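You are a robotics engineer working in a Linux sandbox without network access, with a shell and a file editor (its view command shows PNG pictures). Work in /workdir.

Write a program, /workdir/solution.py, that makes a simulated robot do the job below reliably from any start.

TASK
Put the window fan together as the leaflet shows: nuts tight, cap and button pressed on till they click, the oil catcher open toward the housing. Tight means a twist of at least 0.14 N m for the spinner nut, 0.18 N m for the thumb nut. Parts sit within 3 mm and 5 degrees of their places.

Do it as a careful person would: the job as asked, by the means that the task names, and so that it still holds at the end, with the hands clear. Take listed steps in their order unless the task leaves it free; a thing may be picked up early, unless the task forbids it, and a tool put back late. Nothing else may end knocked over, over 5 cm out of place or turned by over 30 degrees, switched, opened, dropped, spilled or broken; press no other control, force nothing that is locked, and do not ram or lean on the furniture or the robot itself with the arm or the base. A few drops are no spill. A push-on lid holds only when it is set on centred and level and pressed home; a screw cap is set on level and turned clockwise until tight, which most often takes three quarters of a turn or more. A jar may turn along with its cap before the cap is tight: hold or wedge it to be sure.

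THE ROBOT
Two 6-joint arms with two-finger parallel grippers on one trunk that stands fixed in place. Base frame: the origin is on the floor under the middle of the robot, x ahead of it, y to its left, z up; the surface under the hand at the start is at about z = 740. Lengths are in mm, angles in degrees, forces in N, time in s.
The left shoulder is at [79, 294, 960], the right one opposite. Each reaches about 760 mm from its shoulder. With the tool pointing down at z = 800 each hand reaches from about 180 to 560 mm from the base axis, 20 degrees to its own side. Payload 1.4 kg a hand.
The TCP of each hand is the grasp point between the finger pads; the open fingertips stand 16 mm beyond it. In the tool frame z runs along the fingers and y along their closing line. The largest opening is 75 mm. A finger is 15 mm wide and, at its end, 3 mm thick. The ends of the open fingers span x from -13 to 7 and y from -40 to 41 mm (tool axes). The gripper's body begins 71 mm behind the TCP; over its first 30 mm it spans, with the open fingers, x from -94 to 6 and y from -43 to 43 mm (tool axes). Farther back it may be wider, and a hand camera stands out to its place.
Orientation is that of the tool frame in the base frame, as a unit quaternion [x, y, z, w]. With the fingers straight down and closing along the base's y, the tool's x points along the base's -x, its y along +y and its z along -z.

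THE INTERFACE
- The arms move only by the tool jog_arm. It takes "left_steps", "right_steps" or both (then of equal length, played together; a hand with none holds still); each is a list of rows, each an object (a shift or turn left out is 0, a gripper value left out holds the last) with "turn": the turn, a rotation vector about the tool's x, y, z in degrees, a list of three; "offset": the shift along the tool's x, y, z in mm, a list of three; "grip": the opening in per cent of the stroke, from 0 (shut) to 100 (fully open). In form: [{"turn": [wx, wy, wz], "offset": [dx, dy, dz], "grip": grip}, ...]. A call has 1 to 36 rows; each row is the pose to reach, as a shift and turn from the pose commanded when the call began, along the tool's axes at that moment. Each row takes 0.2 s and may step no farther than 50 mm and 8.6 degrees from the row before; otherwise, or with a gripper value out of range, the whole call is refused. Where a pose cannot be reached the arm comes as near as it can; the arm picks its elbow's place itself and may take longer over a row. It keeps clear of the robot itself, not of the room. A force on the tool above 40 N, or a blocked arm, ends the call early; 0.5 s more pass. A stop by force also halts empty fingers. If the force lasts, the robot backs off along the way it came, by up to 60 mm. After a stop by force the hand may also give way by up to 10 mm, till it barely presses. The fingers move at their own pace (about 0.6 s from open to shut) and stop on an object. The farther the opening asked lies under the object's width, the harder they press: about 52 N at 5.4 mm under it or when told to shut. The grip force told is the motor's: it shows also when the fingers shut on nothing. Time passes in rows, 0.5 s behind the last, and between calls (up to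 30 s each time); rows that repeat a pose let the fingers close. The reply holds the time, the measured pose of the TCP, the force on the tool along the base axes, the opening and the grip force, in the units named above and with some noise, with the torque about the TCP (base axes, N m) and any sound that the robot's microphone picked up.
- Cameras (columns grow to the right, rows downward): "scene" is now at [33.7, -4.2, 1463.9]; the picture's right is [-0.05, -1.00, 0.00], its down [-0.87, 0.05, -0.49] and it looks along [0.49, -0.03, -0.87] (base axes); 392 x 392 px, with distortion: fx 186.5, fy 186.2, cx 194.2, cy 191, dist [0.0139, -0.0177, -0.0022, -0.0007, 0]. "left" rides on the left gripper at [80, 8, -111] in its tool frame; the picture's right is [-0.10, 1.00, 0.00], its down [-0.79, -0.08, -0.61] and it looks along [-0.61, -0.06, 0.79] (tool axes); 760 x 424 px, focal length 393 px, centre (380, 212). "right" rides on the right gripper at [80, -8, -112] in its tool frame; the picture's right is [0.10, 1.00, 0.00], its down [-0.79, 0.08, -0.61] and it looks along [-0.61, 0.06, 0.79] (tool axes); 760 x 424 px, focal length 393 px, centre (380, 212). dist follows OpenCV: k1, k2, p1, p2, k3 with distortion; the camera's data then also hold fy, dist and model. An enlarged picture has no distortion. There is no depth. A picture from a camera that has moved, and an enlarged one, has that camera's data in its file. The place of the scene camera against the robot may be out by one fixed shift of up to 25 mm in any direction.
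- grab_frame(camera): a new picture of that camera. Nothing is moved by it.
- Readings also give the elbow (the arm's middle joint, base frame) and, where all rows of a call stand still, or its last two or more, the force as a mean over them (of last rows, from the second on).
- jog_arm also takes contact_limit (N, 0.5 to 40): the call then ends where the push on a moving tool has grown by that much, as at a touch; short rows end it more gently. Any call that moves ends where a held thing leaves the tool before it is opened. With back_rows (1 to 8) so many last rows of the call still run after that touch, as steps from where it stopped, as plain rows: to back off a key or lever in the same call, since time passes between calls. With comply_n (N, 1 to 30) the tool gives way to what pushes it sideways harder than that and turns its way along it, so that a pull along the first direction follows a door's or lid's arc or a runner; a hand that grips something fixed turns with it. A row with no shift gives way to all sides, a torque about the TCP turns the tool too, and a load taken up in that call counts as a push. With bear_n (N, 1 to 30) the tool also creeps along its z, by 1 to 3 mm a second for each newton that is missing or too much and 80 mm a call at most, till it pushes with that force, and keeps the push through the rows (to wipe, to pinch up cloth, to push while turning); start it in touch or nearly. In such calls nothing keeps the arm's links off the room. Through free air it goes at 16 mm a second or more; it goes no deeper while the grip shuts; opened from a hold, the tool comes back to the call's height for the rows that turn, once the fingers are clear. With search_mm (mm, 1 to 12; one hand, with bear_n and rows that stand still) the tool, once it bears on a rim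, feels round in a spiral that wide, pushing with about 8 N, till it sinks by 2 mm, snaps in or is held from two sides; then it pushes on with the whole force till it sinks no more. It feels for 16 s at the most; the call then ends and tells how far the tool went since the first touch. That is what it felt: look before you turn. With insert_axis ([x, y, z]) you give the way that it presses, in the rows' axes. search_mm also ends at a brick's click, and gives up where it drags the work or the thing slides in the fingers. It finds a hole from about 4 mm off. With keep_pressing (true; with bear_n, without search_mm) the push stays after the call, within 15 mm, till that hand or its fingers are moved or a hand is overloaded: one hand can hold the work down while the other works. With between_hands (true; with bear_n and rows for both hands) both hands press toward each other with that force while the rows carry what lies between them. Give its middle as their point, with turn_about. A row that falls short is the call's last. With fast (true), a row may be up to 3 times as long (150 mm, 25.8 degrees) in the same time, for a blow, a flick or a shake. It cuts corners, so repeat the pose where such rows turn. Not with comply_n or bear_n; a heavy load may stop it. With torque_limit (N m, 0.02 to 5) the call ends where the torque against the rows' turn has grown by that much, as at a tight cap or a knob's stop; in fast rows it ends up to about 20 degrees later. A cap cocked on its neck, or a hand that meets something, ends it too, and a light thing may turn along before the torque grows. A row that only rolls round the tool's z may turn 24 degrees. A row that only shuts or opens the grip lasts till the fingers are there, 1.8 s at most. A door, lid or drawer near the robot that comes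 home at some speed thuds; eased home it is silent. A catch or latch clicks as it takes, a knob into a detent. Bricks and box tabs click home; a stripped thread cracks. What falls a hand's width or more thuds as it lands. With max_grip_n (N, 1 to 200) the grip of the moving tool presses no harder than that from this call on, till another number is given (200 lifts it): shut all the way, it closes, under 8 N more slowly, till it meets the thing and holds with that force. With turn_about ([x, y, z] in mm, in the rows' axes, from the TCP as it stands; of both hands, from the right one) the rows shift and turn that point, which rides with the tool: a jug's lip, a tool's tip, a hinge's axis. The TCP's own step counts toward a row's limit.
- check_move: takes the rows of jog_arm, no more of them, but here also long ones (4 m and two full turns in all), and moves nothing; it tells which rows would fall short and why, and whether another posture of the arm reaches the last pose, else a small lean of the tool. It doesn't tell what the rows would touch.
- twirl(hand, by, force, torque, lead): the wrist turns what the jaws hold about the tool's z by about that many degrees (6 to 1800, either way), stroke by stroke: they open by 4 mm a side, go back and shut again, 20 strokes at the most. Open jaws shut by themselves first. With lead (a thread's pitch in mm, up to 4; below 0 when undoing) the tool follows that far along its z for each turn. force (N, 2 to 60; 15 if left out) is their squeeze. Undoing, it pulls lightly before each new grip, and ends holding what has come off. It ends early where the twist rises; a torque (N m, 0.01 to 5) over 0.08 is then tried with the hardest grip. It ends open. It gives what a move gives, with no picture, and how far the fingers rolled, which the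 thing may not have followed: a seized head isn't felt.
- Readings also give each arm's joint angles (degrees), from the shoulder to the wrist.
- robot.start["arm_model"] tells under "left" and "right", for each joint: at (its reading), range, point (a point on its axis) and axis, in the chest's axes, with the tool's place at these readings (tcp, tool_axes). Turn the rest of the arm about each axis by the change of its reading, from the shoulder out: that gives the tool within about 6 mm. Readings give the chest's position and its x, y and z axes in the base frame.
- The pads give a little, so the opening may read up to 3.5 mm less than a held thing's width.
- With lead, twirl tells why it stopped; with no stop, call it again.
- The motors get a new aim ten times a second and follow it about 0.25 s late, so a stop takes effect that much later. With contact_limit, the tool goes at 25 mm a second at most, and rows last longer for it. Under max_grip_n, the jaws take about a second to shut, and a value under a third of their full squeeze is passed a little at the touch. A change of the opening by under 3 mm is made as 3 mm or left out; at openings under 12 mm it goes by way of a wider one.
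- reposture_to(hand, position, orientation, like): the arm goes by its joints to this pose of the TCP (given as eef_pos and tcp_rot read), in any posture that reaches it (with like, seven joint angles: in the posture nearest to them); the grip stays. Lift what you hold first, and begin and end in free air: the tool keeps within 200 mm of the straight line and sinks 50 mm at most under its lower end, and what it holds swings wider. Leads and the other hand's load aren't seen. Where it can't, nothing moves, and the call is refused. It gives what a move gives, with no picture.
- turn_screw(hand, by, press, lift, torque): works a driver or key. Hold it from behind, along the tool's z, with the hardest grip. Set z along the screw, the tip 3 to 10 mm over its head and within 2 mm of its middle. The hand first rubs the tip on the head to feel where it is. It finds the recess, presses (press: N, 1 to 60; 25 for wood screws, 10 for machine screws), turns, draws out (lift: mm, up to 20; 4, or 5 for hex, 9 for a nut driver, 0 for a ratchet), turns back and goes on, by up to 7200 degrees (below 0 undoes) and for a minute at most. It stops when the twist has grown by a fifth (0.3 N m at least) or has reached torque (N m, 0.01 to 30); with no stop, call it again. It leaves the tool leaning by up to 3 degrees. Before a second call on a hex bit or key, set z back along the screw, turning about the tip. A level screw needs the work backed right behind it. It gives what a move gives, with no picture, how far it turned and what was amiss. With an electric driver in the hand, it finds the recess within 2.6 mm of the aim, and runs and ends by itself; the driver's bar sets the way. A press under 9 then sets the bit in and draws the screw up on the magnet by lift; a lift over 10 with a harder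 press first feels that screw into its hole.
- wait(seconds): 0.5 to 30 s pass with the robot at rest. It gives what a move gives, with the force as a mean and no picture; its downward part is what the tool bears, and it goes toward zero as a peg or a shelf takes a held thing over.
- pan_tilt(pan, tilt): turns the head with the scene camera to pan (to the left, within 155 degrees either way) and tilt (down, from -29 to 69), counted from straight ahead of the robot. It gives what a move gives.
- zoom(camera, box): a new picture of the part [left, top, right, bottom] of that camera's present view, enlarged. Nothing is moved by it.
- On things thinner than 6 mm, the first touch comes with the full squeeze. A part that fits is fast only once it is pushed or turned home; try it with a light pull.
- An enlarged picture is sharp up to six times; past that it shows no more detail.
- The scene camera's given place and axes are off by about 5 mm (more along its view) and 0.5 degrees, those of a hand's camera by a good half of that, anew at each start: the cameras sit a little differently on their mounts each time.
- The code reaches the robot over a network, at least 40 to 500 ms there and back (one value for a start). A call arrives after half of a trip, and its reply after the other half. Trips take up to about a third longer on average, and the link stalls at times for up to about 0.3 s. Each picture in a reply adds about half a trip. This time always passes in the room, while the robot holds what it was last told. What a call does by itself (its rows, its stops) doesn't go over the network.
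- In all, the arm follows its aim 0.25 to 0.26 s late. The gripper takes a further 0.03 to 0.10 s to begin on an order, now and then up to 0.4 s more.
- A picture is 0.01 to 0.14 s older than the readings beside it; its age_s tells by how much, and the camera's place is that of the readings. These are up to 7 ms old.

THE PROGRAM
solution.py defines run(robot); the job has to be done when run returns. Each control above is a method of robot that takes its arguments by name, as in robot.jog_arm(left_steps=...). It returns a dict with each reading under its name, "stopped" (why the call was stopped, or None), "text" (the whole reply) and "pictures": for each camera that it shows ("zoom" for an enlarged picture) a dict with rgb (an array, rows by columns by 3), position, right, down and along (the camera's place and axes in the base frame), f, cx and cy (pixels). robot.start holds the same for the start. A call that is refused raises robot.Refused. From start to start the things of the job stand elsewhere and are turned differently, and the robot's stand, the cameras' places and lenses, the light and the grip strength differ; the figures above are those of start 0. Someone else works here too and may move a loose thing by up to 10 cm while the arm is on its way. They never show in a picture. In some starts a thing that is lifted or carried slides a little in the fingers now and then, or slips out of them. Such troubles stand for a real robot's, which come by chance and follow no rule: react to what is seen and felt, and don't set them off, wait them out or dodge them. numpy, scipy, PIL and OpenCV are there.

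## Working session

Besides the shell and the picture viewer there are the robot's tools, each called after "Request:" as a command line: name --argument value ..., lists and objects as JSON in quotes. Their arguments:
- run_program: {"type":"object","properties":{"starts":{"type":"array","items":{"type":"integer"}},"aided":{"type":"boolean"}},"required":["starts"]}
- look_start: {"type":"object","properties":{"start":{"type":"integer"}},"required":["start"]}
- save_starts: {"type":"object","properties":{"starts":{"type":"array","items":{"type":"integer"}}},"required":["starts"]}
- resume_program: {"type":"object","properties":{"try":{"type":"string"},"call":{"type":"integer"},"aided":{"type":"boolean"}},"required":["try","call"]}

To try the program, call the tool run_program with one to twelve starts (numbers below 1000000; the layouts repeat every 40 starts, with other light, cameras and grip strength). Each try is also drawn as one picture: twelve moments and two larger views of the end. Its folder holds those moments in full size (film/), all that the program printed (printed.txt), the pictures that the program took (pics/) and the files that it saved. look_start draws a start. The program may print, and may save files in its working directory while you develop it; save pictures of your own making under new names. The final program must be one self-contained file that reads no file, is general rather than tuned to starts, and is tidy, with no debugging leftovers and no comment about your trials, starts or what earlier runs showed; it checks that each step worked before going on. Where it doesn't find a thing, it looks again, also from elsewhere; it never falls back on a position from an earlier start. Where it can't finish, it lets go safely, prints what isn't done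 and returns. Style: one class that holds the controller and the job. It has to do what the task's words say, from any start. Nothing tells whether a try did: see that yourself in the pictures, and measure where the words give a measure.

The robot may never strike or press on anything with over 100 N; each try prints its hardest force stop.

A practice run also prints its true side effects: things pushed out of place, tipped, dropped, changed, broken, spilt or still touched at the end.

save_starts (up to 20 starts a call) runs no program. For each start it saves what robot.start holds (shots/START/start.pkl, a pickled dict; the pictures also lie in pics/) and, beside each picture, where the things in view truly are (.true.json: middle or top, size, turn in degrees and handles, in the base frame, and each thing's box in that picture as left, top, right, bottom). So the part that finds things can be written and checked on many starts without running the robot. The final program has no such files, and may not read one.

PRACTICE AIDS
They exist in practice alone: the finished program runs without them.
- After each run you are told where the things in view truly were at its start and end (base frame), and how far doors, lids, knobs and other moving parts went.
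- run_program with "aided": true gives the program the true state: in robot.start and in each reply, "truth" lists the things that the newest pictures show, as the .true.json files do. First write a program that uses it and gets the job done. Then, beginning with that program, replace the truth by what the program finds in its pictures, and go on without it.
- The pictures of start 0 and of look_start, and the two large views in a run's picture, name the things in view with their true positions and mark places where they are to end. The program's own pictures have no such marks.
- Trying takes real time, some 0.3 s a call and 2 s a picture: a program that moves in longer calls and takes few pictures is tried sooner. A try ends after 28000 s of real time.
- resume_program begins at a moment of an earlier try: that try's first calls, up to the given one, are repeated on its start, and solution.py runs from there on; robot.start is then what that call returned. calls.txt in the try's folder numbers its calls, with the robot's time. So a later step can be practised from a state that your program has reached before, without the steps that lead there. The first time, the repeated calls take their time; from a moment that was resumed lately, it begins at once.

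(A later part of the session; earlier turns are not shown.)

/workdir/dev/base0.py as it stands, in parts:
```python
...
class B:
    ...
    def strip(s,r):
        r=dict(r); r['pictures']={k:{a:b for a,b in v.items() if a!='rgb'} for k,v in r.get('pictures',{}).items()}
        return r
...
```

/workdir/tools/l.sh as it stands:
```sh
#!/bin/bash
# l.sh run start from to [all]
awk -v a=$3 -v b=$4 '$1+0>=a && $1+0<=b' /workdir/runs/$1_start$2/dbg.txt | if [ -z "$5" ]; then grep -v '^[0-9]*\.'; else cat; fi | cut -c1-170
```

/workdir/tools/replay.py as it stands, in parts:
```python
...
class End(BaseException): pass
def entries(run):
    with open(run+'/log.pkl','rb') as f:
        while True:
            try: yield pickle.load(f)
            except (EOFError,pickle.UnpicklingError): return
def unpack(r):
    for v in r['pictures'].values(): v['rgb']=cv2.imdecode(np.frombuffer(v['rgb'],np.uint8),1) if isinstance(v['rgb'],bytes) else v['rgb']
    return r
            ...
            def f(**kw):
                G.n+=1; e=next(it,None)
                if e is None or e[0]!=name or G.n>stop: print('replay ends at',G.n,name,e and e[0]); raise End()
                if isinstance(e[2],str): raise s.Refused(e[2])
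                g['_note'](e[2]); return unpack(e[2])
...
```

Request:
run_program --starts '[200,201,202,203,204,205,206,207,208,209]' --aided true

```text
start 200: the program ran to its end; ended at 1120 s after 572 calls; force stops 0; side effects: none; picture: runs/034_start200/film.png
truly, at the start (base frame, mm): window fan housing middle [567.0, -34.0, 799.0], turned -84.0 degrees; brass spacer middle [263.0, 256.0, 746.0], turned -143.0 degrees; grease ring middle [681.0, 306.0, 776.0], turned -108.0 degrees; fan wheel middle [477.0, 181.0, 765.0], turned -90.0 degrees; red washer middle [674.0, 135.0, 760.0], turned -90.0 degrees; fan guard middle [589.0, -365.0, 780.0], turned 95.0 degrees; oil catcher middle [353.0, 356.0, 753.0], turned -93.0 degrees; spinner nut middle [364.0, -190.0, 753.0], turned 23.0 degrees; thumb nut middle [390.0, -240.0, 752.0], turned -101.0 degrees; thumb nut middle [414.0, -296.0, 758.0], turned 109.0 degrees; guard cap middle [343.0, -347.0, 746.0], turned 89.0 degrees; speed button middle [493.0, -197.0, 760.0], turned 71.0 degrees; fan wheel board middle [564.0, 240.0, 751.0], turned -90.0 degrees; fan guard board middle [564.0, -330.0, 745.0], turned -90.0 degrees
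truly, at the end (base frame, mm): window fan housing middle [467.0, -44.0, 799.0], turned -85.0 degrees; grease ring middle [489.0, -43.0, 796.0], turned -145.0 degrees; fan wheel middle [491.0, -72.0, 809.0], turned -140.0 degrees; red washer middle [674.0, 135.0, 760.0], turned -90.0 degrees; fan guard middle [589.0, -365.0, 780.0], turned 95.0 degrees; oil catcher middle [366.0, -12.0, 775.0], turned -166.0 degrees; spinner nut middle [268.0, -89.0, 753.0], turned 132.0 degrees; thumb nut middle [390.0, -240.0, 752.0], turned -101.0 degrees; thumb nut middle [414.0, -296.0, 758.0], turned 109.0 degrees; guard cap middle [343.0, -347.0, 746.0], turned 89.0 degrees; speed button middle [363.0, -88.0, 786.0], turned 141.0 degrees

start 201: the program ran to its end; ended at 849 s after 425 calls; force stops 0; side effects: none; picture: runs/034_start201/film.png
truly, at the start (base frame, mm): window fan housing middle [544.0, -95.0, 799.0], turned -90.0 degrees; brass spacer middle [312.0, 276.0, 746.0], turned -175.0 degrees; grease ring middle [678.0, 275.0, 776.0], turned -90.0 degrees; fan wheel middle [428.0, 133.0, 765.0], turned -54.0 degrees; red washer middle [680.0, 89.0, 760.0], turned -89.0 degrees; fan guard middle [633.0, -357.0, 780.0], turned -89.0 degrees; oil catcher middle [484.0, 318.0, 775.0], turned -34.0 degrees; spinner nut middle [408.0, -236.0, 759.0], turned 111.0 degrees; thumb nut middle [398.0, -411.0, 753.0], turned -82.0 degrees; guard cap middle [483.0, -409.0, 756.0], turned -155.0 degrees; speed button middle [374.0, -506.0, 750.0], turned 176.0 degrees; fan guard board middle [578.0, -378.0, 745.0], turned -89.0 degrees
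truly, at the end (base frame, mm): window fan housing middle [445.0, -92.0, 799.0], turned -89.0 degrees; brass spacer middle [282.0, 96.0, 776.0], turned -172.0 degrees; grease ring middle [678.0, 275.0, 776.0], turned -90.0 degrees; fan wheel middle [283.0, 95.0, 755.0], turned -4.0 degrees; fan guard middle [633.0, -357.0, 780.0], turned -89.0 degrees; oil catcher middle [348.0, -52.0, 775.0], turned -89.0 degrees; spinner nut middle [340.0, -298.0, 753.0], turned 71.0 degrees; thumb nut middle [483.0, -264.0, 758.0], turned -125.0 degrees; guard cap middle [483.0, -409.0, 756.0], turned -155.0 degrees; speed button middle [338.0, -128.0, 786.0], turned -63.0 degrees

start 202: the program ran to its end; ended at 1658 s after 908 calls; force stops 0; side effects: none; picture: runs/034_start202/film.png
truly, at the start (base frame, mm): window fan housing middle [550.0, 38.0, 799.0], turned -87.0 degrees; brass spacer middle [518.0, 224.0, 756.0], turned -169.0 degrees; grease ring middle [638.0, 456.0, 776.0], turned -172.0 degrees; fan wheel middle [376.0, 306.0, 762.0], turned 110.0 degrees; red washer middle [674.0, 235.0, 760.0], turned -90.0 degrees; fan guard middle [618.0, -357.0, 780.0], turned 132.0 degrees; oil catcher middle [476.0, 481.0, 775.0], turned -20.0 degrees; spinner nut middle [493.0, -117.0, 763.0], turned -136.0 degrees; thumb nut middle [390.0, -125.0, 752.0], turned -80.0 degrees; thumb nut middle [345.0, -186.0, 748.0], turned -69.0 degrees; guard cap middle [391.0, -243.0, 754.0], turned 69.0 degrees; speed button middle [370.0, -368.0, 750.0], turned 129.0 degrees; fan wheel board middle [564.0, 340.0, 751.0], turned -90.0 degrees; red lacquer tray middle [434.0, -685.0, 749.0], turned -90.0 degrees; fan guard board middle [564.0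, -230.0, 745.0], turned -90.0 degrees
truly, at the end (base frame, mm): window fan housing middle [455.0, 52.0, 799.0], turned -87.0 degrees; grease ring middle [475.0, 53.0, 796.0], turned 138.0 degrees; fan wheel middle [476.0, 55.0, 793.0], turned 119.0 degrees; fan guard middle [475.0, 53.0, 837.0], turned 93.0 degrees; oil catcher middle [355.0, 85.0, 775.0], turned 93.0 degrees; spinner nut middle [493.0, -117.0, 763.0], turned -136.0 degrees; thumb nut middle [553.0, 141.0, 860.0], turned 109.0 degrees; thumb nut middle [398.0, -34.0, 860.0], turned 104.0 degrees; guard cap middle [475.0, 53.0, 867.0], turned 94.0 degrees; speed button middle [349.0, 11.0, 786.0], turned -110.0 degrees

start 203: the program ran to its end; ended at 1352 s after 719 calls; force stops 0; side effects: none; picture: runs/034_start203/film.png
truly, at the start (base frame, mm): window fan housing middle [558.0, -53.0, 799.0], turned -88.0 degrees; brass spacer middle [312.0, 348.0, 746.0], turned 73.0 degrees; grease ring middle [674.0, 355.0, 774.0], turned -74.0 degrees; fan wheel middle [350.0, 189.0, 759.0], turned 159.0 degrees; fan guard middle [621.0, -313.0, 780.0], turned -90.0 degrees; oil catcher middle [515.0, 179.0, 775.0], turned 99.0 degrees; spinner nut middle [412.0, -204.0, 763.0], turned -12.0 degrees; thumb nut middle [340.0, -243.0, 748.0], turned -2.0 degrees; thumb nut middle [467.0, -401.0, 758.0], turned 31.0 degrees; guard cap middle [356.0, -450.0, 746.0], turned -123.0 degrees; speed button middle [451.0, -279.0, 760.0], turned -70.0 degrees; fan wheel board middle [563.0, 237.0, 751.0], turned -90.0 degrees
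truly, at the end (base frame, mm): window fan housing middle [456.0, -49.0, 799.0], turned -87.0 degrees; grease ring middle [477.0, -48.0, 796.0], turned -37.0 degrees; fan wheel middle [476.0, -49.0, 793.0], turned 157.0 degrees; fan guard middle [595.0, -102.0, 813.0], turned -104.0 degrees; oil catcher middle [357.0, -13.0, 775.0], turned -87.0 degrees; spinner nut middle [412.0, -204.0, 763.0], turned -12.0 degrees; thumb nut middle [340.0, -243.0, 748.0], turned -2.0 degrees; thumb nut middle [467.0, -401.0, 758.0], turned 31.0 degrees; guard cap middle [356.0, -450.0, 746.0], turned -123.0 degrees; speed button middle [354.0, -54.0, 778.0], turned 169.0 degrees

start 204: the program ran to its end; ended at 1954 s after 1058 calls; force stops 0; side effects: none; picture: runs/034_start204/film.png
truly, at the start (base frame, mm): window fan housing middle [563.0, -4.0, 799.0], turned -86.0 degrees; brass spacer middle [422.0, 413.0, 756.0], turned -54.0 degrees; grease ring middle [630.0, 439.0, 775.0], turned 15.0 degrees; fan wheel middle [495.0, 197.0, 765.0], turned 94.0 degrees; red washer middle [674.0, 185.0, 760.0], turned -90.0 degrees; fan guard middle [608.0, -306.0, 780.0], turned 92.0 degrees; oil catcher middle [365.0, 222.0, 765.0], turned 63.0 degrees; spinner nut middle [425.0, -158.0, 763.0], turned -178.0 degrees; thumb nut middle [342.0, -303.0, 748.0], turned -79.0 degrees; thumb nut middle [468.0, -201.0, 758.0], turned -90.0 degrees; guard cap middle [422.0, -385.0, 756.0], turned -176.0 degrees; speed button middle [371.0, -182.0, 750.0], turned -1.0 degrees; fan guard board middle [564.0, -280.0, 745.0], turned -90.0 degrees; fan wheel board middle [564.0, 290.0, 751.0], turned -90.0 degrees
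truly, at the end (base frame, mm): window fan housing middle [467.0, 4.0, 799.0], turned -87.0 degrees; grease ring middle [488.0, 5.0, 796.0], turned -27.0 degrees; fan wheel middle [488.0, 6.0, 793.0], turned 56.0 degrees; fan guard middle [489.0, 6.0, 842.0], turned 93.0 degrees; oil catcher middle [368.0, 38.0, 775.0], turned 93.0 degrees; thumb nut middle [566.0, 93.0, 860.0], turned 65.0 degrees; guard cap middle [489.0, 6.0, 871.0], turned 121.0 degrees; speed button middle [361.0, -38.0, 786.0], turned 88.0 degrees

start 205: the program ran to its end; ended at 935 s after 500 calls; force stops 0; side effects: none; picture: runs/034_start205/film.png
truly, at the start (base frame, mm): window fan housing middle [568.0, -129.0, 799.0], turned -91.0 degrees; brass spacer middle [277.0, 51.0, 746.0], turned 40.0 degrees; grease ring middle [694.0, 208.0, 776.0], turned 165.0 degrees; fan wheel middle [444.0, 89.0, 765.0], turned 0.0 degrees; red washer middle [674.0, 35.0, 760.0], turned -90.0 degrees; fan guard middle [619.0, -410.0, 780.0], turned -90.0 degrees; oil catcher middle [414.0, 265.0, 775.0], turned 45.0 degrees; spinner nut middle [481.0, -280.0, 759.0], turned -103.0 degrees; thumb nut middle [353.0, -441.0, 748.0], turned 89.0 degrees; thumb nut middle [514.0, -554.0, 758.0], turned -75.0 degrees; guard cap middle [447.0, -393.0, 756.0], turned -60.0 degrees; speed button middle [359.0, -324.0, 750.0], turned -90.0 degrees; fan wheel board middle [564.0, 140.0, 751.0], turned -90.0 degrees; fan guard board middle [564.0, -430.0, 745.0], turned -90.0 degrees
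truly, at the end (base frame, mm): window fan housing middle [450.0, -142.0, 799.0], turned -91.0 degrees; brass spacer middle [471.0, -142.0, 772.0], turned -135.0 degrees; grease ring middle [513.0, 96.0, 791.0], turned 144.0 degrees; fan wheel middle [444.0, 89.0, 765.0], turned 0.0 degrees; red washer middle [674.0, 35.0, 760.0], turned -90.0 degrees; fan guard middle [619.0, -410.0, 780.0], turned -90.0 degrees; oil catcher middle [353.0, -99.0, 775.0], turned -89.0 degrees; spinner nut middle [253.0, -55.0, 753.0], turned -65.0 degrees; thumb nut middle [353.0, -441.0, 748.0], turned 89.0 degrees; thumb nut middle [514.0, -554.0, 758.0], turned -75.0 degrees; guard cap middle [447.0, -393.0, 756.0], turned -60.0 degrees; speed button middle [347.0, -140.0, 777.0], turned -92.0 degrees

start 206: the program ran to its end; ended at 1993 s after 1142 calls; force stops 0; side effects: none; picture: runs/034_start206/film.png
truly, at the start (base frame, mm): window fan housing middle [553.0, 12.0, 799.0], turned -87.0 degrees; brass spacer middle [413.0, 404.0, 756.0], turned -31.0 degrees; grease ring middle [661.0, 381.0, 776.0], turned -131.0 degrees; fan wheel middle [421.0, 233.0, 765.0], turned 160.0 degrees; red washer middle [672.0, 204.0, 760.0], turned -89.0 degrees; fan guard middle [637.0, -337.0, 780.0], turned -178.0 degrees; oil catcher middle [494.0, 391.0, 775.0], turned -89.0 degrees; spinner nut middle [405.0, -286.0, 763.0], turned 31.0 degrees; thumb nut middle [371.0, -153.0, 748.0], turned 70.0 degrees; thumb nut middle [342.0, -369.0, 748.0], turned 32.0 degrees; guard cap middle [490.0, -286.0, 756.0], turned 130.0 degrees; speed button middle [340.0, -213.0, 750.0], turned -170.0 degrees; fan wheel board middle [560.0, 307.0, 751.0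], turned -89.0 degrees; red lacquer tray middle [434.0, -735.0, 749.0], turned -90.0 degrees; fan guard board middle [568.0, -263.0, 745.0], turned -89.0 degrees
truly, at the end (base frame, mm): window fan housing middle [453.0, 20.0, 799.0], turned -87.0 degrees; grease ring middle [473.0, 21.0, 796.0], turned -163.0 degrees; fan wheel middle [474.0, 19.0, 793.0], turned -136.0 degrees; fan guard middle [474.0, 21.0, 842.0], turned -87.0 degrees; oil catcher middle [351.0, 55.0, 794.0], turned -87.0 degrees; thumb nut middle [553.0, 108.0, 860.0], turned 84.0 degrees; speed button middle [347.0, -20.0, 786.0], turned 95.0 degrees

start 207: the program ran to its end; ended at 2052 s after 898 calls; force stops 0; side effects: none; picture: runs/034_start207/film.png
truly, at the start (base frame, mm): window fan housing middle [550.0, -77.0, 799.0], turned 87.0 degrees; grease ring middle [629.0, 230.0, 776.0], turned -90.0 degrees; fan wheel middle [477.0, 131.0, 765.0], turned -90.0 degrees; red washer middle [674.0, 85.0, 760.0], turned -90.0 degrees; fan guard middle [619.0, -360.0, 780.0], turned -90.0 degrees; oil catcher middle [365.0, 56.0, 765.0], turned -167.0 degrees; spinner nut middle [409.0, -230.0, 759.0], turned -11.0 degrees; thumb nut middle [493.0, -442.0, 758.0], turned 1.0 degrees; thumb nut middle [375.0, -444.0, 753.0], turned -86.0 degrees; guard cap middle [323.0, -351.0, 746.0], turned 66.0 degrees; speed button middle [493.0, -383.0, 760.0], turned 150.0 degrees; fan wheel board middle [564.0, 190.0, 751.0], turned -90.0 degrees; fan guard board middle [564.0, -380.0, 745.0], turned -90.0 degrees
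truly, at the end (base frame, mm): window fan housing middle [378.0, -94.0, 799.0], turned 81.0 degrees; grease ring middle [356.0, -92.0, 796.0], turned -161.0 degrees; fan wheel middle [355.0, -91.0, 793.0], turned 129.0 degrees; fan guard middle [357.0, -90.0, 837.0], turned -99.0 degrees; oil catcher middle [469.0, -149.0, 775.0], turned -14.0 degrees; thumb nut middle [262.0, -160.0, 860.0], turned 139.0 degrees; thumb nut middle [501.0, -147.0, 748.0], turned -112.0 degrees; guard cap middle [357.0, -90.0, 867.0], turned -111.0 degrees; speed button middle [490.0, -76.0, 786.0], turned 29.0 degrees
truly, parts that move: door lever turns from 0 (shut) to 40 (open) degrees: -0 at the start, -0 to -0 on the way, -0 at the end

start 208: the program ran to its end; ended at 1555 s after 814 calls; force stops 0; side effects: fan knob on the floor; picture: runs/034_start208/film.png
truly, at the start (base frame, mm): window fan housing middle [648.0, -35.0, 799.0], turned -88.0 degrees; brass spacer middle [523.0, 364.0, 756.0], turned 77.0 degrees; grease ring middle [771.0, 343.0, 776.0], turned 140.0 degrees; fan wheel middle [444.0, 207.0, 759.0], turned -141.0 degrees; red washer middle [776.0, 155.0, 760.0], turned -90.0 degrees; fan guard middle [723.0, -290.0, 780.0], turned -90.0 degrees; oil catcher middle [469.0, 358.0, 765.0], turned -129.0 degrees; spinner nut middle [482.0, -315.0, 753.0], turned -68.0 degrees; thumb nut middle [455.0, -231.0, 748.0], turned 90.0 degrees; thumb nut middle [450.0, -399.0, 748.0], turned 102.0 degrees; guard cap middle [546.0, -459.0, 753.0], turned -23.0 degrees; speed button middle [574.0, -229.0, 760.0], turned 170.0 degrees
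truly, at the end (base frame, mm): window fan housing middle [454.0, -24.0, 799.0], turned -81.0 degrees; grease ring middle [474.0, -19.0, 796.0], turned 23.0 degrees; fan wheel middle [473.0, -22.0, 793.0], turned -84.0 degrees; red washer middle [475.0, -21.0, 810.0], turned -108.0 degrees; fan guard middle [593.0, -48.0, 814.0], turned -86.0 degrees; oil catcher middle [351.0, 0.0, 775.0], turned -81.0 degrees; spinner nut middle [474.0, -21.0, 834.0], turned -34.0 degrees; thumb nut middle [355.0, -258.0, 753.0], turned -130.0 degrees; thumb nut middle [450.0, -399.0, 748.0], turned 102.0 degrees; guard cap middle [555.0, -518.0, 753.0], turned -9.0 degrees

start 209: the program ran to its end; ended at 1947 s after 994 calls; force stops 0; side effects: none; picture: runs/034_start209/film.png
truly, at the start (base frame, mm): window fan housing middle [553.0, -157.0, 799.0], turned -95.0 degrees; brass spacer middle [511.0, 61.0, 756.0], turned -61.0 degrees; grease ring middle [669.0, 215.0, 776.0], turned 172.0 degrees; fan wheel middle [363.0, 64.0, 761.0], turned -84.0 degrees; red washer middle [674.0, 35.0, 760.0], turned -90.0 degrees; fan guard middle [619.0, -410.0, 780.0], turned -90.0 degrees; oil catcher middle [354.0, 204.0, 753.0], turned -75.0 degrees; spinner nut middle [483.0, -395.0, 763.0], turned -146.0 degrees; thumb nut middle [418.0, -580.0, 752.0], turned 35.0 degrees; thumb nut middle [381.0, -286.0, 748.0], turned 156.0 degrees; guard cap middle [324.0, -319.0, 746.0], turned 177.0 degrees; speed button middle [357.0, -454.0, 750.0], turned -11.0 degrees; fan guard board middle [564.0, -430.0, 745.0], turned -90.0 degrees; fan wheel board middle [564.0, 140.0, 751.0], turned -90.0 degrees
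truly, at the end (base frame, mm): window fan housing middle [447.0, -143.0, 799.0], turned -95.0 degrees; grease ring middle [467.0, -145.0, 796.0], turned 125.0 degrees; fan wheel middle [468.0, -143.0, 793.0], turned 52.0 degrees; fan guard middle [469.0, -145.0, 842.0], turned 85.0 degrees; oil catcher middle [353.0, -95.0, 775.0], turned -94.0 degrees; thumb nut middle [557.0, -69.0, 860.0], turned -162.0 degrees; guard cap middle [520.0, -100.0, 856.0], turned -86.0 degrees; speed button middle [337.0, -169.0, 786.0], turned 141.0 degrees
```

```bash
cd /workdir; cat > tools/drops.py <<'E'
import sys,glob,re
tot={}
for d in sorted(glob.glob(f'/workdir/runs/{sys.argv[1]}_start*')):
    drop=None; tr=[]; out=[]
    for l in open(d+'/dbg.txt'):
        w=l.split()
        if len(w)<2: continue
        if w[1]=='DROP': drop=l.strip(); tr=[]
        elif w[1]=='TROUBLE' and 'dropped' not in l: tr.append(w[0]+':'+' '.join(w[2:])[:26])
        elif w[1] in('faces','push'): tr.append(w[0]+':'+w[1])
        elif w[1] in('DONE','FAILED'):
            name=w[3]
            if drop: t=tot.setdefault(name,[0,0]); t[0]+=w[1]=='DONE'; t[1]+=1
            if w[1]=='FAILED' or len(tr)>1: out.append(f"  {w[1]} {name} {drop and drop.split()[0]}-{w[0]} {drop and drop[drop.index('[')-5:]} {w[-1]} | "+'; '.join(tr[:4]))
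            drop=None; tr=[]
    print(d.split('/')[-1]); print('\n'.join(out))
print(tot)
E
python3 tools/drops.py 034
```

```text
034_start200
  FAILED wheel 281-375 el 1 [1. 1. 100.] T[3,-30,16]/50/-140 | 299:it isn't where it was; 317:it isn't where it was; 332:it isn't where it was; 350:it isn't where it was
034_start201
  FAILED spacer 167-289 0.45 [-192. -19. 107.] T[-184,188,4]/0/-172 | 212:it isn't where it was; 230:it isn't where it was; 248:it isn't where it was; 266:it isn't where it was
034_start202
  FAILED washer 287-392 0.50 [-29. 73. 140.] T[136,62,-68]/0/-104 | 312:it isn't to be seen; 334:no hand can take it as it ; 350:no hand can take it as it ; 368:it isn't where it was
034_start203
  FAILED washer 337-454 er 1 [1. -0. 103.] T[-12,-65,-58]/0/-164 | 362:it isn't to be seen; 386:it isn't to be seen; 410:it isn't to be seen; 433:it isn't where it was
  FAILED guard 468-548 0.80 [-2. 2. 129.] T[118,-54,-24]/29/-104 | 484:it isn't where it was; 503:it isn't where it was; 518:it isn't where it was; 533:it isn't where it was
  FAILED button 623-716 0.91 [30. -126. 114.] T[4,36,-8]/144/169 | 641:no hand can take it as it ; 659:it isn't where it was; 677:it isn't where it was; 695:it isn't where it was
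034_start204
  FAILED nut None-544 None T[156,175,5]/0/65 | 483:it isn't where it was; 504:it isn't where it was; 522:it isn't where it was; 541:no hand's camera gets a vi
  DONE cap 559-817 0.64 [83. 25. 143.] T[1,1,4]/0/121 | 750:it doesn't go on; 766:it isn't where it was
  DONE button 921-1054 0.18 [161. -131. 77.] T[0,-1,0]/0/88 | 939:it isn't where it was; 957:it isn't where it was; 975:it isn't where it was; 993:it isn't where it was
034_start205
  FAILED ring 234-330 0.51 [-187. 5. 143.] T[42,238,-5]/11/144 | 250:it isn't where it was; 268:it isn't where it was; 289:it isn't to be seen; 308:it isn't where it was
  FAILED button 422-497 on 1 [35. -129. 61.] T[6,35,-9]/91/-92 | 441:it isn't where it was; 459:it isn't where it was; 477:it isn't where it was; 494:no hand's camera gets a vi
034_start206
  DONE spacer 174-311 0.43 [-173. 34. 98.] T[0,-1,0]/0/-166 | 188:push; 213:push; 240:faces
  DONE guard 482-671 0.31 [160. 40. 144.] T[0,0,5]/0/-88 | 529:it doesn't sit on its seat; 572:it doesn't sit on its seat; 607:it doesn't sit on its seat
  FAILED nut None-802 None T[157,174,5]/0/84 | 761:it isn't where it was; 778:the arm was stopped on its; 799:no hand's camera gets a vi; 802:no hand's camera gets a vi
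  FAILED cap 816-931 0.59 [78. 34. 164.] T[132,-81,-120]/180/65 | 840:it isn't to be seen; 869:no hand can take it as it ; 888:no hand can take it as it ; 912:it isn't to be seen
  FAILED catcher 948-1075 er 1 [-39. -142. 74.] T[-9,-5,22]/0/-88 | 978:it isn't where it was; 1004:it isn't where it was; 1034:it isn't where it was; 1054:it isn't where it was
034_start207
  FAILED nut 371-473 0.74 [-1. 2. 170.] T[-21,-57,-34]/166/-110 | 386:it isn't where it was; 411:it isn't where it was; 430:it isn't where it was; 450:it isn't where it was
  FAILED nut 597-678 0.55 [-62. -159. 125.] T[55,-116,-107]/0/-158 | 624:it isn't to be seen; 641:no hand can take it as it ; 659:it isn't where it was; 675:no hand's camera gets a vi
034_start208
  FAILED guard 508-570 0.48 [69. 78. 135.] T[105,-71,-23]/30/-78 | 532:it isn't to be seen; 556:it isn't to be seen; 570:no hand's camera gets a vi; 570:no hand's camera gets a vi
  FAILED button 703-811 0.61 [36. -131. 181.] T[-152,43,-773]/90/123 | 718:it isn't where it was; 736:it isn't where it was; 754:it isn't where it was; 790:it isn't where it was
034_start209
  DONE ring None-296 None T[-1,0,0]/0/126 | 215:it isn't where it was; 244:the arm was stopped on its
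  FAILED nut None-704 None T[42,-41,-107]/0/145 | 628:it isn't where it was; 645:no hand can take it as it ; 660:no hand can take it as it ; 685:it isn't where it was
  FAILED cap 717-800 0.96 [1. -2. 140.] T[52,45,-10]/179/-86 | 734:no hand can take it as it ; 748:no hand can take it as it ; 762:no hand can take it as it ; 783:it isn't to be seen
{'spacer': [7, 8], 'ring': [5, 6], 'wheel': [6, 7], 'catcher': [8, 9], 'button': [5, 8], 'washer': [0, 2], 'guard': [5, 7], 'nut': [9, 11], 'cap': [3, 5]}
```

```bash
cd /workdir && cat > tools/fails.py <<'E'
import sys,glob; sys.path.insert(0,'/workdir/tools')
from replay import entries,unpack
import numpy as np, cv2
run=sys.argv[1]; ims=[]
for a in sys.argv[2:]:
    st,n=map(int,a.split(':')); d=f'/workdir/runs/{run}_start{st}'
    m=min(int(f[-13:-9]) for f in glob.glob(d+'/o*_flat.jpg') if int(f[-13:-9])>n)
    for k,(name,kw,r) in enumerate(entries(d)):
        if k==m:
            im=np.ascontiguousarray(list(unpack(r)['pictures'].values())[0]['rgb'][...,::-1]); cv2.putText(im,f'{st}:{m}',(4,20),0,.7,(0,0,255),2); ims.append(im); break
while len(ims)%4: ims.append(ims[0]*0)
cv2.imwrite('/workdir/tmp/m.jpg',np.concatenate([np.concatenate(ims[k:k+4],1) for k in range(0,len(ims),4)]))
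E
python3 tools/fails.py 034 200:281 202:287 203:337 203:468 203:623 204:465 205:422 206:740 206:816 206:948 207:371 207:597 208:508 208:703 209:610 209:717
```

```text
(no output)
```

View /workdir/tmp/m.jpg

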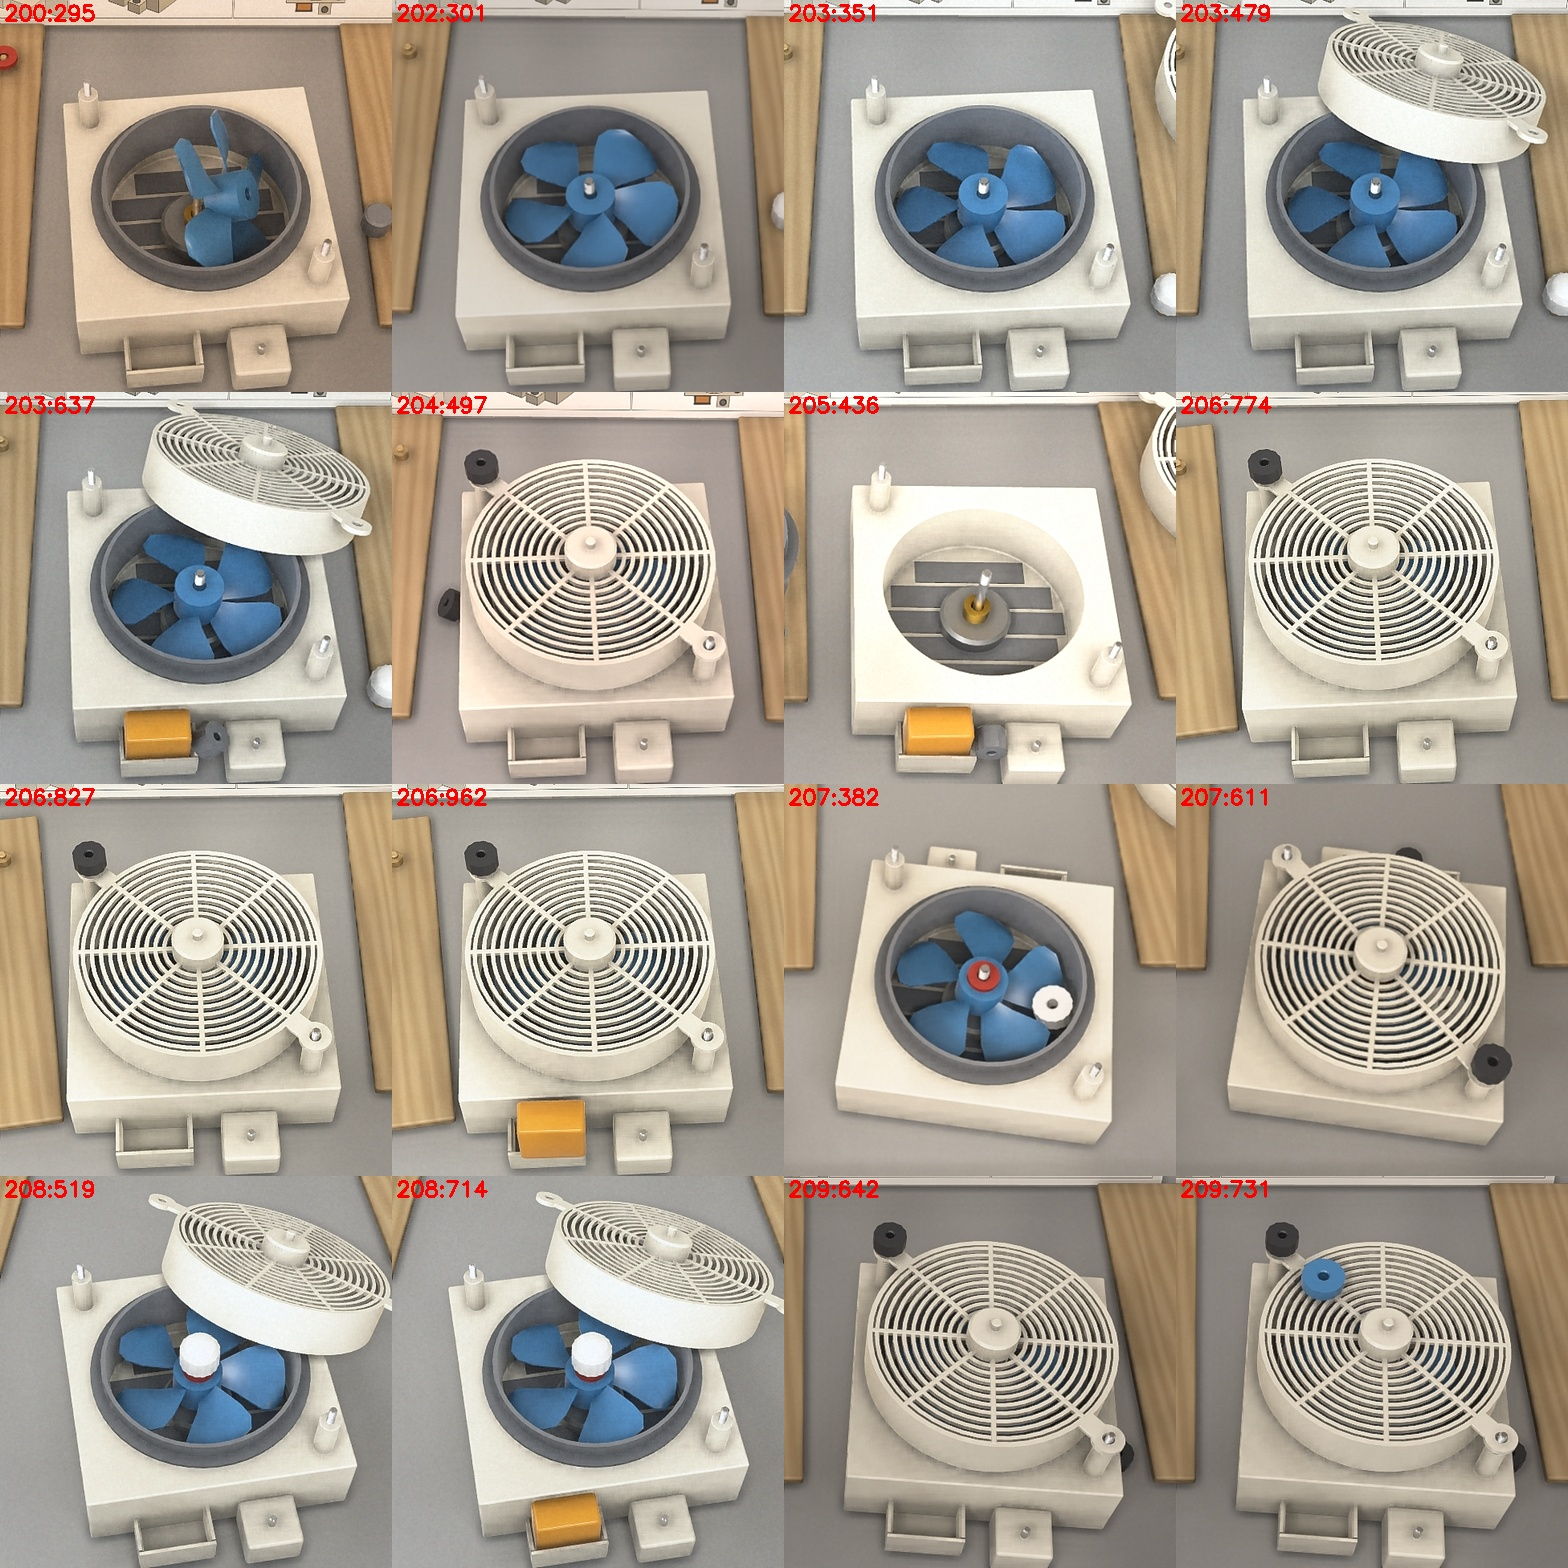

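```bash
cd /workdir
f(){ echo "== $1 $2"; tools/l.sh 034 $1 $3 $4 all | grep -E "found [a-z]* $2|MISS|inspect|plan|look|TROUBLE|TEXT|faces|DROP" | sed -E 's/ yaw [-0-9.]*//g' | cut -c1-130 | head -${5:-9}; }
f 201 spacer 167 215 14; f 202 washer 287 352 14; f 204 nut 455 505 12; f 205 ring 234 270; f 206 nut 735 780 12; f 206 cap 816 890 14; f 207 nut 597 645 12; f 209 nut 610 650 12; f 209 cap 717 750 6; f 203 button 623 645 6; f 203 guard 468 486 6; f 208 guard 508 533 6
```

```text
== 201 spacer
167 DROP brass spacer 0.45 [-192. -19. 107.]
167 TROUBLE dropped
181. found brass spacer 0.47 [453.9 138.8 756.3] tilt 0 dir -154 | err [ 16.7 5.9 -29.7] tilt 0
181 look left 11.14 [-23. 11. 121. 26. -0. 1.]
184 inspect brass spacer 0.66 [446.1 142.1 761. ] tilt 90 dir 66 | err [ 9. 9.2 -25. ] tilt 0
184 plan fan wheel 6.56 direct 5.84 pick 1.48 place 1.40 False
187 inspect fan wheel 0.86 [434.5 132. 765.1] tilt 0 dir -166 | err [-1.7 0.1 0.1] tilt 0
208. found brass spacer 0.51 [300.5 98.9 746.3] tilt 0 dir -160 | err [ 10.3 4.3 -29.7] tilt 0
208 look left 11.42 [-22. 6. 129. 38. 19. -12.]
211 MISS brass spacer 0.63
212 MISS brass spacer 0.49
212 TROUBLE it isn't where it was
== 202 washer
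287 DROP red washer 0.50 [-29. 73. 140.]
287 TROUBLE dropped
301 found red washer 0.00 NONE
301 look left 9.92 [-8. 55. 50. 72. 28. -44.]
304 found red washer 0.00 NONE
304 look left 4.11 [-10. 33. 91. 26. 9. 62.]
307 found red washer 0.00 NONE
307 look right 4.14 [18. 49. 63. 48. -11. -57.]
312 found red washer 0.00 NONE
312 TROUBLE it isn't to be seen
326 found red washer 0.00 NONE
326 look left 9.92 [-8. 55. 50. 72. 28. -44.]
329 found red washer 0.00 NONE
329 look left 4.11 [-10. 33. 91. 26. 9. 62.]
== 204 nut
477 plan thumb nut 20.26 direct inf pick 3.23 place 2.86 False
480 inspect thumb nut 0.66 [491.5 115.2 755. ] tilt 129 dir -91 | err [0.7 2.7 2. ] tilt 51
480 plan thumb nut 27.85 direct inf pick 3.37 place 2.86 False
482 MISS thumb nut 0.00
483 MISS thumb nut 0.00
483 TROUBLE it isn't where it was
497. found thumb nut 0.24 [490.8 116. 753.4] tilt 96 dir -88 | err [0.1 3.5 0.4] tilt 51
497 look left 3.17 [-5. 21. 123. 8. 29. 19.]
500 inspect thumb nut 0.66 [490.6 116.2 755. ] tilt 129 dir -91 | err [-0.1 3.7 2. ] tilt 51
500 plan thumb nut 28.99 direct inf pick 2.80 place 2.86 False
503 MISS thumb nut 0.00
504 MISS thumb nut 0.00
== 205 ring
234 DROP grease ring 0.51 [-187. 5. 143.]
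234 TROUBLE dropped
245 found grease ring 0.19 [523.5 91.8 775.7] tilt 1 dir -179 | err [ 5.5 1.6 -15.3] tilt 11
245 plan grease ring 3.63 direct 3.63 pick 1.49 place 1.29 True
249 MISS grease ring 0.57
250 MISS grease ring 0.34
250 TROUBLE it isn't where it was
264 found grease ring 0.09 [523.6 91.5 775.9] tilt 1 dir -177 | err [ 5.5 1.3 -15.1] tilt 11
264 look left 3.11 [-24. 30. 91. 42. -2. -2.]
== 206 nut
755 plan thumb nut 4.50 direct 4.50 pick 1.08 place 3.04 True
760 MISS thumb nut 0.00
761 MISS thumb nut 0.09
761 TROUBLE it isn't where it was
774 found thumb nut 0.00 NONE
774 look right 3.51 [-11. -21. 144. 41. 4. 3.]
776 TEXT ["right hand out of reach, approached as far as the arm can: row 10 (row 10: the arm would meet the robot's body; short b
778 TROUBLE the arm was stopped on its way
== 206 cap
816 DROP guard cap 0.59 [78. 34. 164.]
816 TROUBLE dropped
827 found guard cap 0.00 NONE
827 look right 11.80 [21. 33. 84. 50. -10. -36.]
830 found guard cap 0.00 NONE
830 look left 4.03 [-5. 54. 55. 58. 24. 13.]
835 found guard cap 0.00 NONE
835 look right 4.11 [18. 42. 75. 39. -6. -59.]
840 found guard cap 0.00 NONE
840 TROUBLE it isn't to be seen
854 found guard cap 0.00 NONE
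854 look right 11.85 [17. 46. 61. 69. -17. 20.]
857 found guard cap 0.00 NONE
857 look left 4.03 [-5. 54. 55. 58. 24. 13.]
== 207 nut
597 DROP thumb nut 0.55 [-62. -159. 125.]
597 TROUBLE dropped
611 found spinner nut 0.15 [394.3 506.6 755.8] tilt 74 dir -7 | err [ 59.5 659. -36.2] tilt 167
611 found thumb nut 0.00 NONE
611 look right 3.74 [3. 28. 89. 55. -17. 19.]
614 found thumb nut 0.00 NONE
614 look left 3.85 [-25. 36. 79. 49. 14. 36.]
619 found thumb nut 0.00 NONE
619 look right 3.73 [2. 28. 90. 54. -17. 19.]
624 found thumb nut 0.00 NONE
624 TROUBLE it isn't to be seen
638 found spinner nut 0.15 [394.2 506.7 755.8] tilt 74 dir -6 | err [ 59.4 659. -36.2] tilt 167
== 209 nut
624 plan thumb nut 7.61 direct 7.61 pick 1.10 place 2.51 True
627 MISS thumb nut 0.45
628 MISS thumb nut 0.52
628 TROUBLE it isn't where it was
642 found thumb nut 0.11 [ 362. -455.6 748. ] tilt 0 dir 122 | err [ -66.5 -191.4 -0. ] tilt 0
642 look right 6.09 [-18. 2. 135. 29. 12. 38.]
645 inspect thumb nut 0.99 [ 372. -468. 739.3] tilt 6 dir 122 | err [ -56.6 -203.8 -8.7] tilt 0
645 plan thumb nut inf direct inf pick inf place 2.51 True
645 TROUBLE no hand can take it as it lies
== 209 cap
717 DROP guard cap 0.96 [1. -2. 140.]
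717 TROUBLE dropped
731. found guard cap 0.77 [ 530.2 -102.1 853.8] tilt 180 dir 1 | err [ 2.8 0.6 -3.2] tilt 179
731 look right 3.12 [23. 27. 78. 56. -0. 1.]
734 inspect guard cap 0.90 [ 528.5 -101.8 854.9] tilt 180 dir 54 | err [ 1.1 0.9 -2.1] tilt 179
734 plan guard cap inf direct inf pick inf place 3.32 True
== 203 button
623 DROP speed button 0.91 [30. -126. 114.]
623 TROUBLE dropped
637. found speed button 0.21 [360.5 -60.7 750. ] tilt 0 dir -96 | err [ 6.8 0.9 -28. ] tilt 144
637 look right 7.65 [27. 16. 118. 36. -15. 47.]
640 MISS speed button 0.43
641 inspect speed button 0.66 [345. -34.7 754.5] tilt 66 dir 4 | err [ -8.8 26.8 -23.5] tilt 144
== 203 guard
468 DROP fan guard 0.80 [-2. 2. 129.]
468 TROUBLE dropped
479. found fan guard 0.23 [ 558.4 -103.7 848. ] tilt 36 dir -25 | err [-36.2 6.3 35. ] tilt 29
479 plan fan guard 11.06 direct 11.06 pick 4.23 place 1.99 True
483 MISS fan guard 0.65
484 MISS fan guard 0.67
== 208 guard
508 DROP fan guard 0.48 [69. 78. 135.]
508 TROUBLE dropped
519 found fan guard 0.00 NONE
519 look right 6.25 [23. 33. 78. 53. 1. 2.]
522 found fan guard 0.00 NONE
522 look left 6.83 [-16. 40. 73. 42. 10. 59.]
```

```bash
cd /workdir && tools/l.sh 034 206 671 745 all | grep -E "thumb|DROP" | sed -E 's/ yaw [-0-9.]*//g' | cut -c1-130 | head -20; echo; tools/l.sh 034 209 540 625 all | grep -E "thumb|DROP" | sed -E 's/ yaw [-0-9.]*//g' | cut -c1-130 | head -20; cat > tools/raw.py <<'E'
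import sys,glob; sys.path.insert(0,'/workdir/tools')
from replay import entries,unpack
import numpy as np, cv2
run=sys.argv[1]; cols=int(sys.argv[2]); sc=float(sys.argv[3]); ims=[]
for a in sys.argv[4:]:
    st,ns=a.split(':'); ns=list(map(int,ns.split(','))); d=f'/workdir/runs/{run}_start{st}'
    for k,(name,kw,r) in enumerate(entries(d)):
        if k in ns:
            im=np.zeros((424,760,3),np.uint8); p=list(unpack(r)['pictures'].values())[0]['rgb'][...,::-1]; im[:p.shape[0],:p.shape[1]]=p; cv2.putText(im,f'{st}:{k}',(4,24),0,.9,(0,0,255),2); ims.append(cv2.resize(im,None,fx=sc,fy=sc,interpolation=cv2.INTER_AREA))
        if k>=max(ns): break
while len(ims)%cols: ims.append(ims[0]*0)
cv2.imwrite('/workdir/tmp/m.jpg',np.concatenate([np.concatenate(ims[k:k+cols],1) for k in range(0,len(ims),cols)]))
E
python3 tools/raw.py 034 3 0.65 202:304,307,312 206:830,835,840 207:614,619,624 204:477,480,483
```

```text
671 plan thumb nut 7.60 direct 7.60 pick 1.11 place 4.85 True
675 inspect thumb nut 0.98 [ 373.6 -166.2 748.5] tilt 1 dir 14 | err [-1.7 1.1 0.5] tilt 0
686 held thumb nut 0.80 [0.71 0.08 0.61 -0.07 -0.05 0.1 ] 25.60
690 DROP thumb nut 0.92 [-81. 84. 137.]
704.   spot thumb nut [638.3 108.8] match 0.63 colour 0.00
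704.   spot thumb nut [674.73 113.37] match 0.12 colour 0.02
704.   spot thumb nut [345.5 -383. ] match 0.95 colour 0.84
704.   spot thumb nut [174.5 -507.5] match 0.35 colour 0.89
704.   spot thumb nut [173. 475.] match 0.35 colour 0.61
704.   spot thumb nut [174.5 -360.5] match 0.22 colour 0.98
704. found thumb nut 0.75 [ 346.3 -383.8 748.2] tilt 0 dir 85 | err [-0.7 -0.4 0.2] tilt 0
704.   spot thumb nut [343.43 -380.28] match 0.95 colour 0.24
704.   spot thumb nut [174.5 -507.5] match 0.35 colour 0.86
704.   spot thumb nut [174.5 -360.5] match 0.22 colour 0.98
704.   spot thumb nut [173. 475.] match 0.35 colour 0.53
704. found thumb nut 0.33 [ 346.3 -383.8 748.2] tilt 0 dir 87 | err [-0.7 -0.4 0.2] tilt 0
704 plan thumb nut 13.19 direct inf pick 3.76 place 5.30 False
707 inspect thumb nut 0.92 [ 344.4 -384.7 749.8] tilt 0 dir 142 | err [-2.6 -1.3 1.8] tilt 0
712 held thumb nut 0.67 [0.49 -0.08 0.44 0.14 0.05 -0.06] 25.30
718 plan thumb nut 7.64 direct 7.64 pick 1.44 place 5.30 True

545 plan thumb nut 8.14 direct 8.14 pick 1.09 place 5.14 True
548 inspect thumb nut 0.91 [ 387.7 -287.6 749. ] tilt 0 dir 44 | err [-1.2 1.5 1. ] tilt 0
553 held thumb nut 0.89 [-0.49 0.13 1.85 -0.06 -0.39 0.06] 25.70
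557 DROP thumb nut 0.40 [95. -6. 160.]
568.   spot thumb nut [580.74 -308.19] match 0.49 colour 0.00
568.   spot thumb nut [422. -582.5] match 0.82 colour 0.85
568.   spot thumb nut [177.5 -495.5] match 0.36 colour 0.86
568.   spot thumb nut [177.5 493. ] match 0.33 colour 0.62
568.   spot thumb nut [357.5 -447.5] match 0.56 colour 0.31
568. found thumb nut 0.58 [ 423.8 -583.4 752.2] tilt 42 dir -91 | err [-3.1 -0.4 0.2] tilt 42
568.   spot thumb nut [422.34 -581.14] match 0.82 colour 0.24
568.   spot thumb nut [177.5 -495.5] match 0.36 colour 0.82
568.   spot thumb nut [179. 493.] match 0.34 colour 0.54
568.   spot thumb nut [357.5 -447.5] match 0.56 colour 0.24
568.   spot thumb nut [177.5 -335. ] match 0.21 colour 0.99
568. found thumb nut 0.25 [ 423.8 -583.4 752.2] tilt 42 dir -91 | err [-3.1 -0.4 0.2] tilt 42
568 plan thumb nut 10.22 direct 10.22 pick 3.77 place 5.14 True
571 inspect thumb nut 0.90 [ 425.1 -583.9 753.9] tilt 42 dir -91 | err [-1.7 -0.9 1.9] tilt 42
576 held thumb nut 0.89 [0.13 0.14 0.36 0.02 -0.08 -0.08] 25.20
624 DONE thumb nut T[-1,1,5]/0/-162
```

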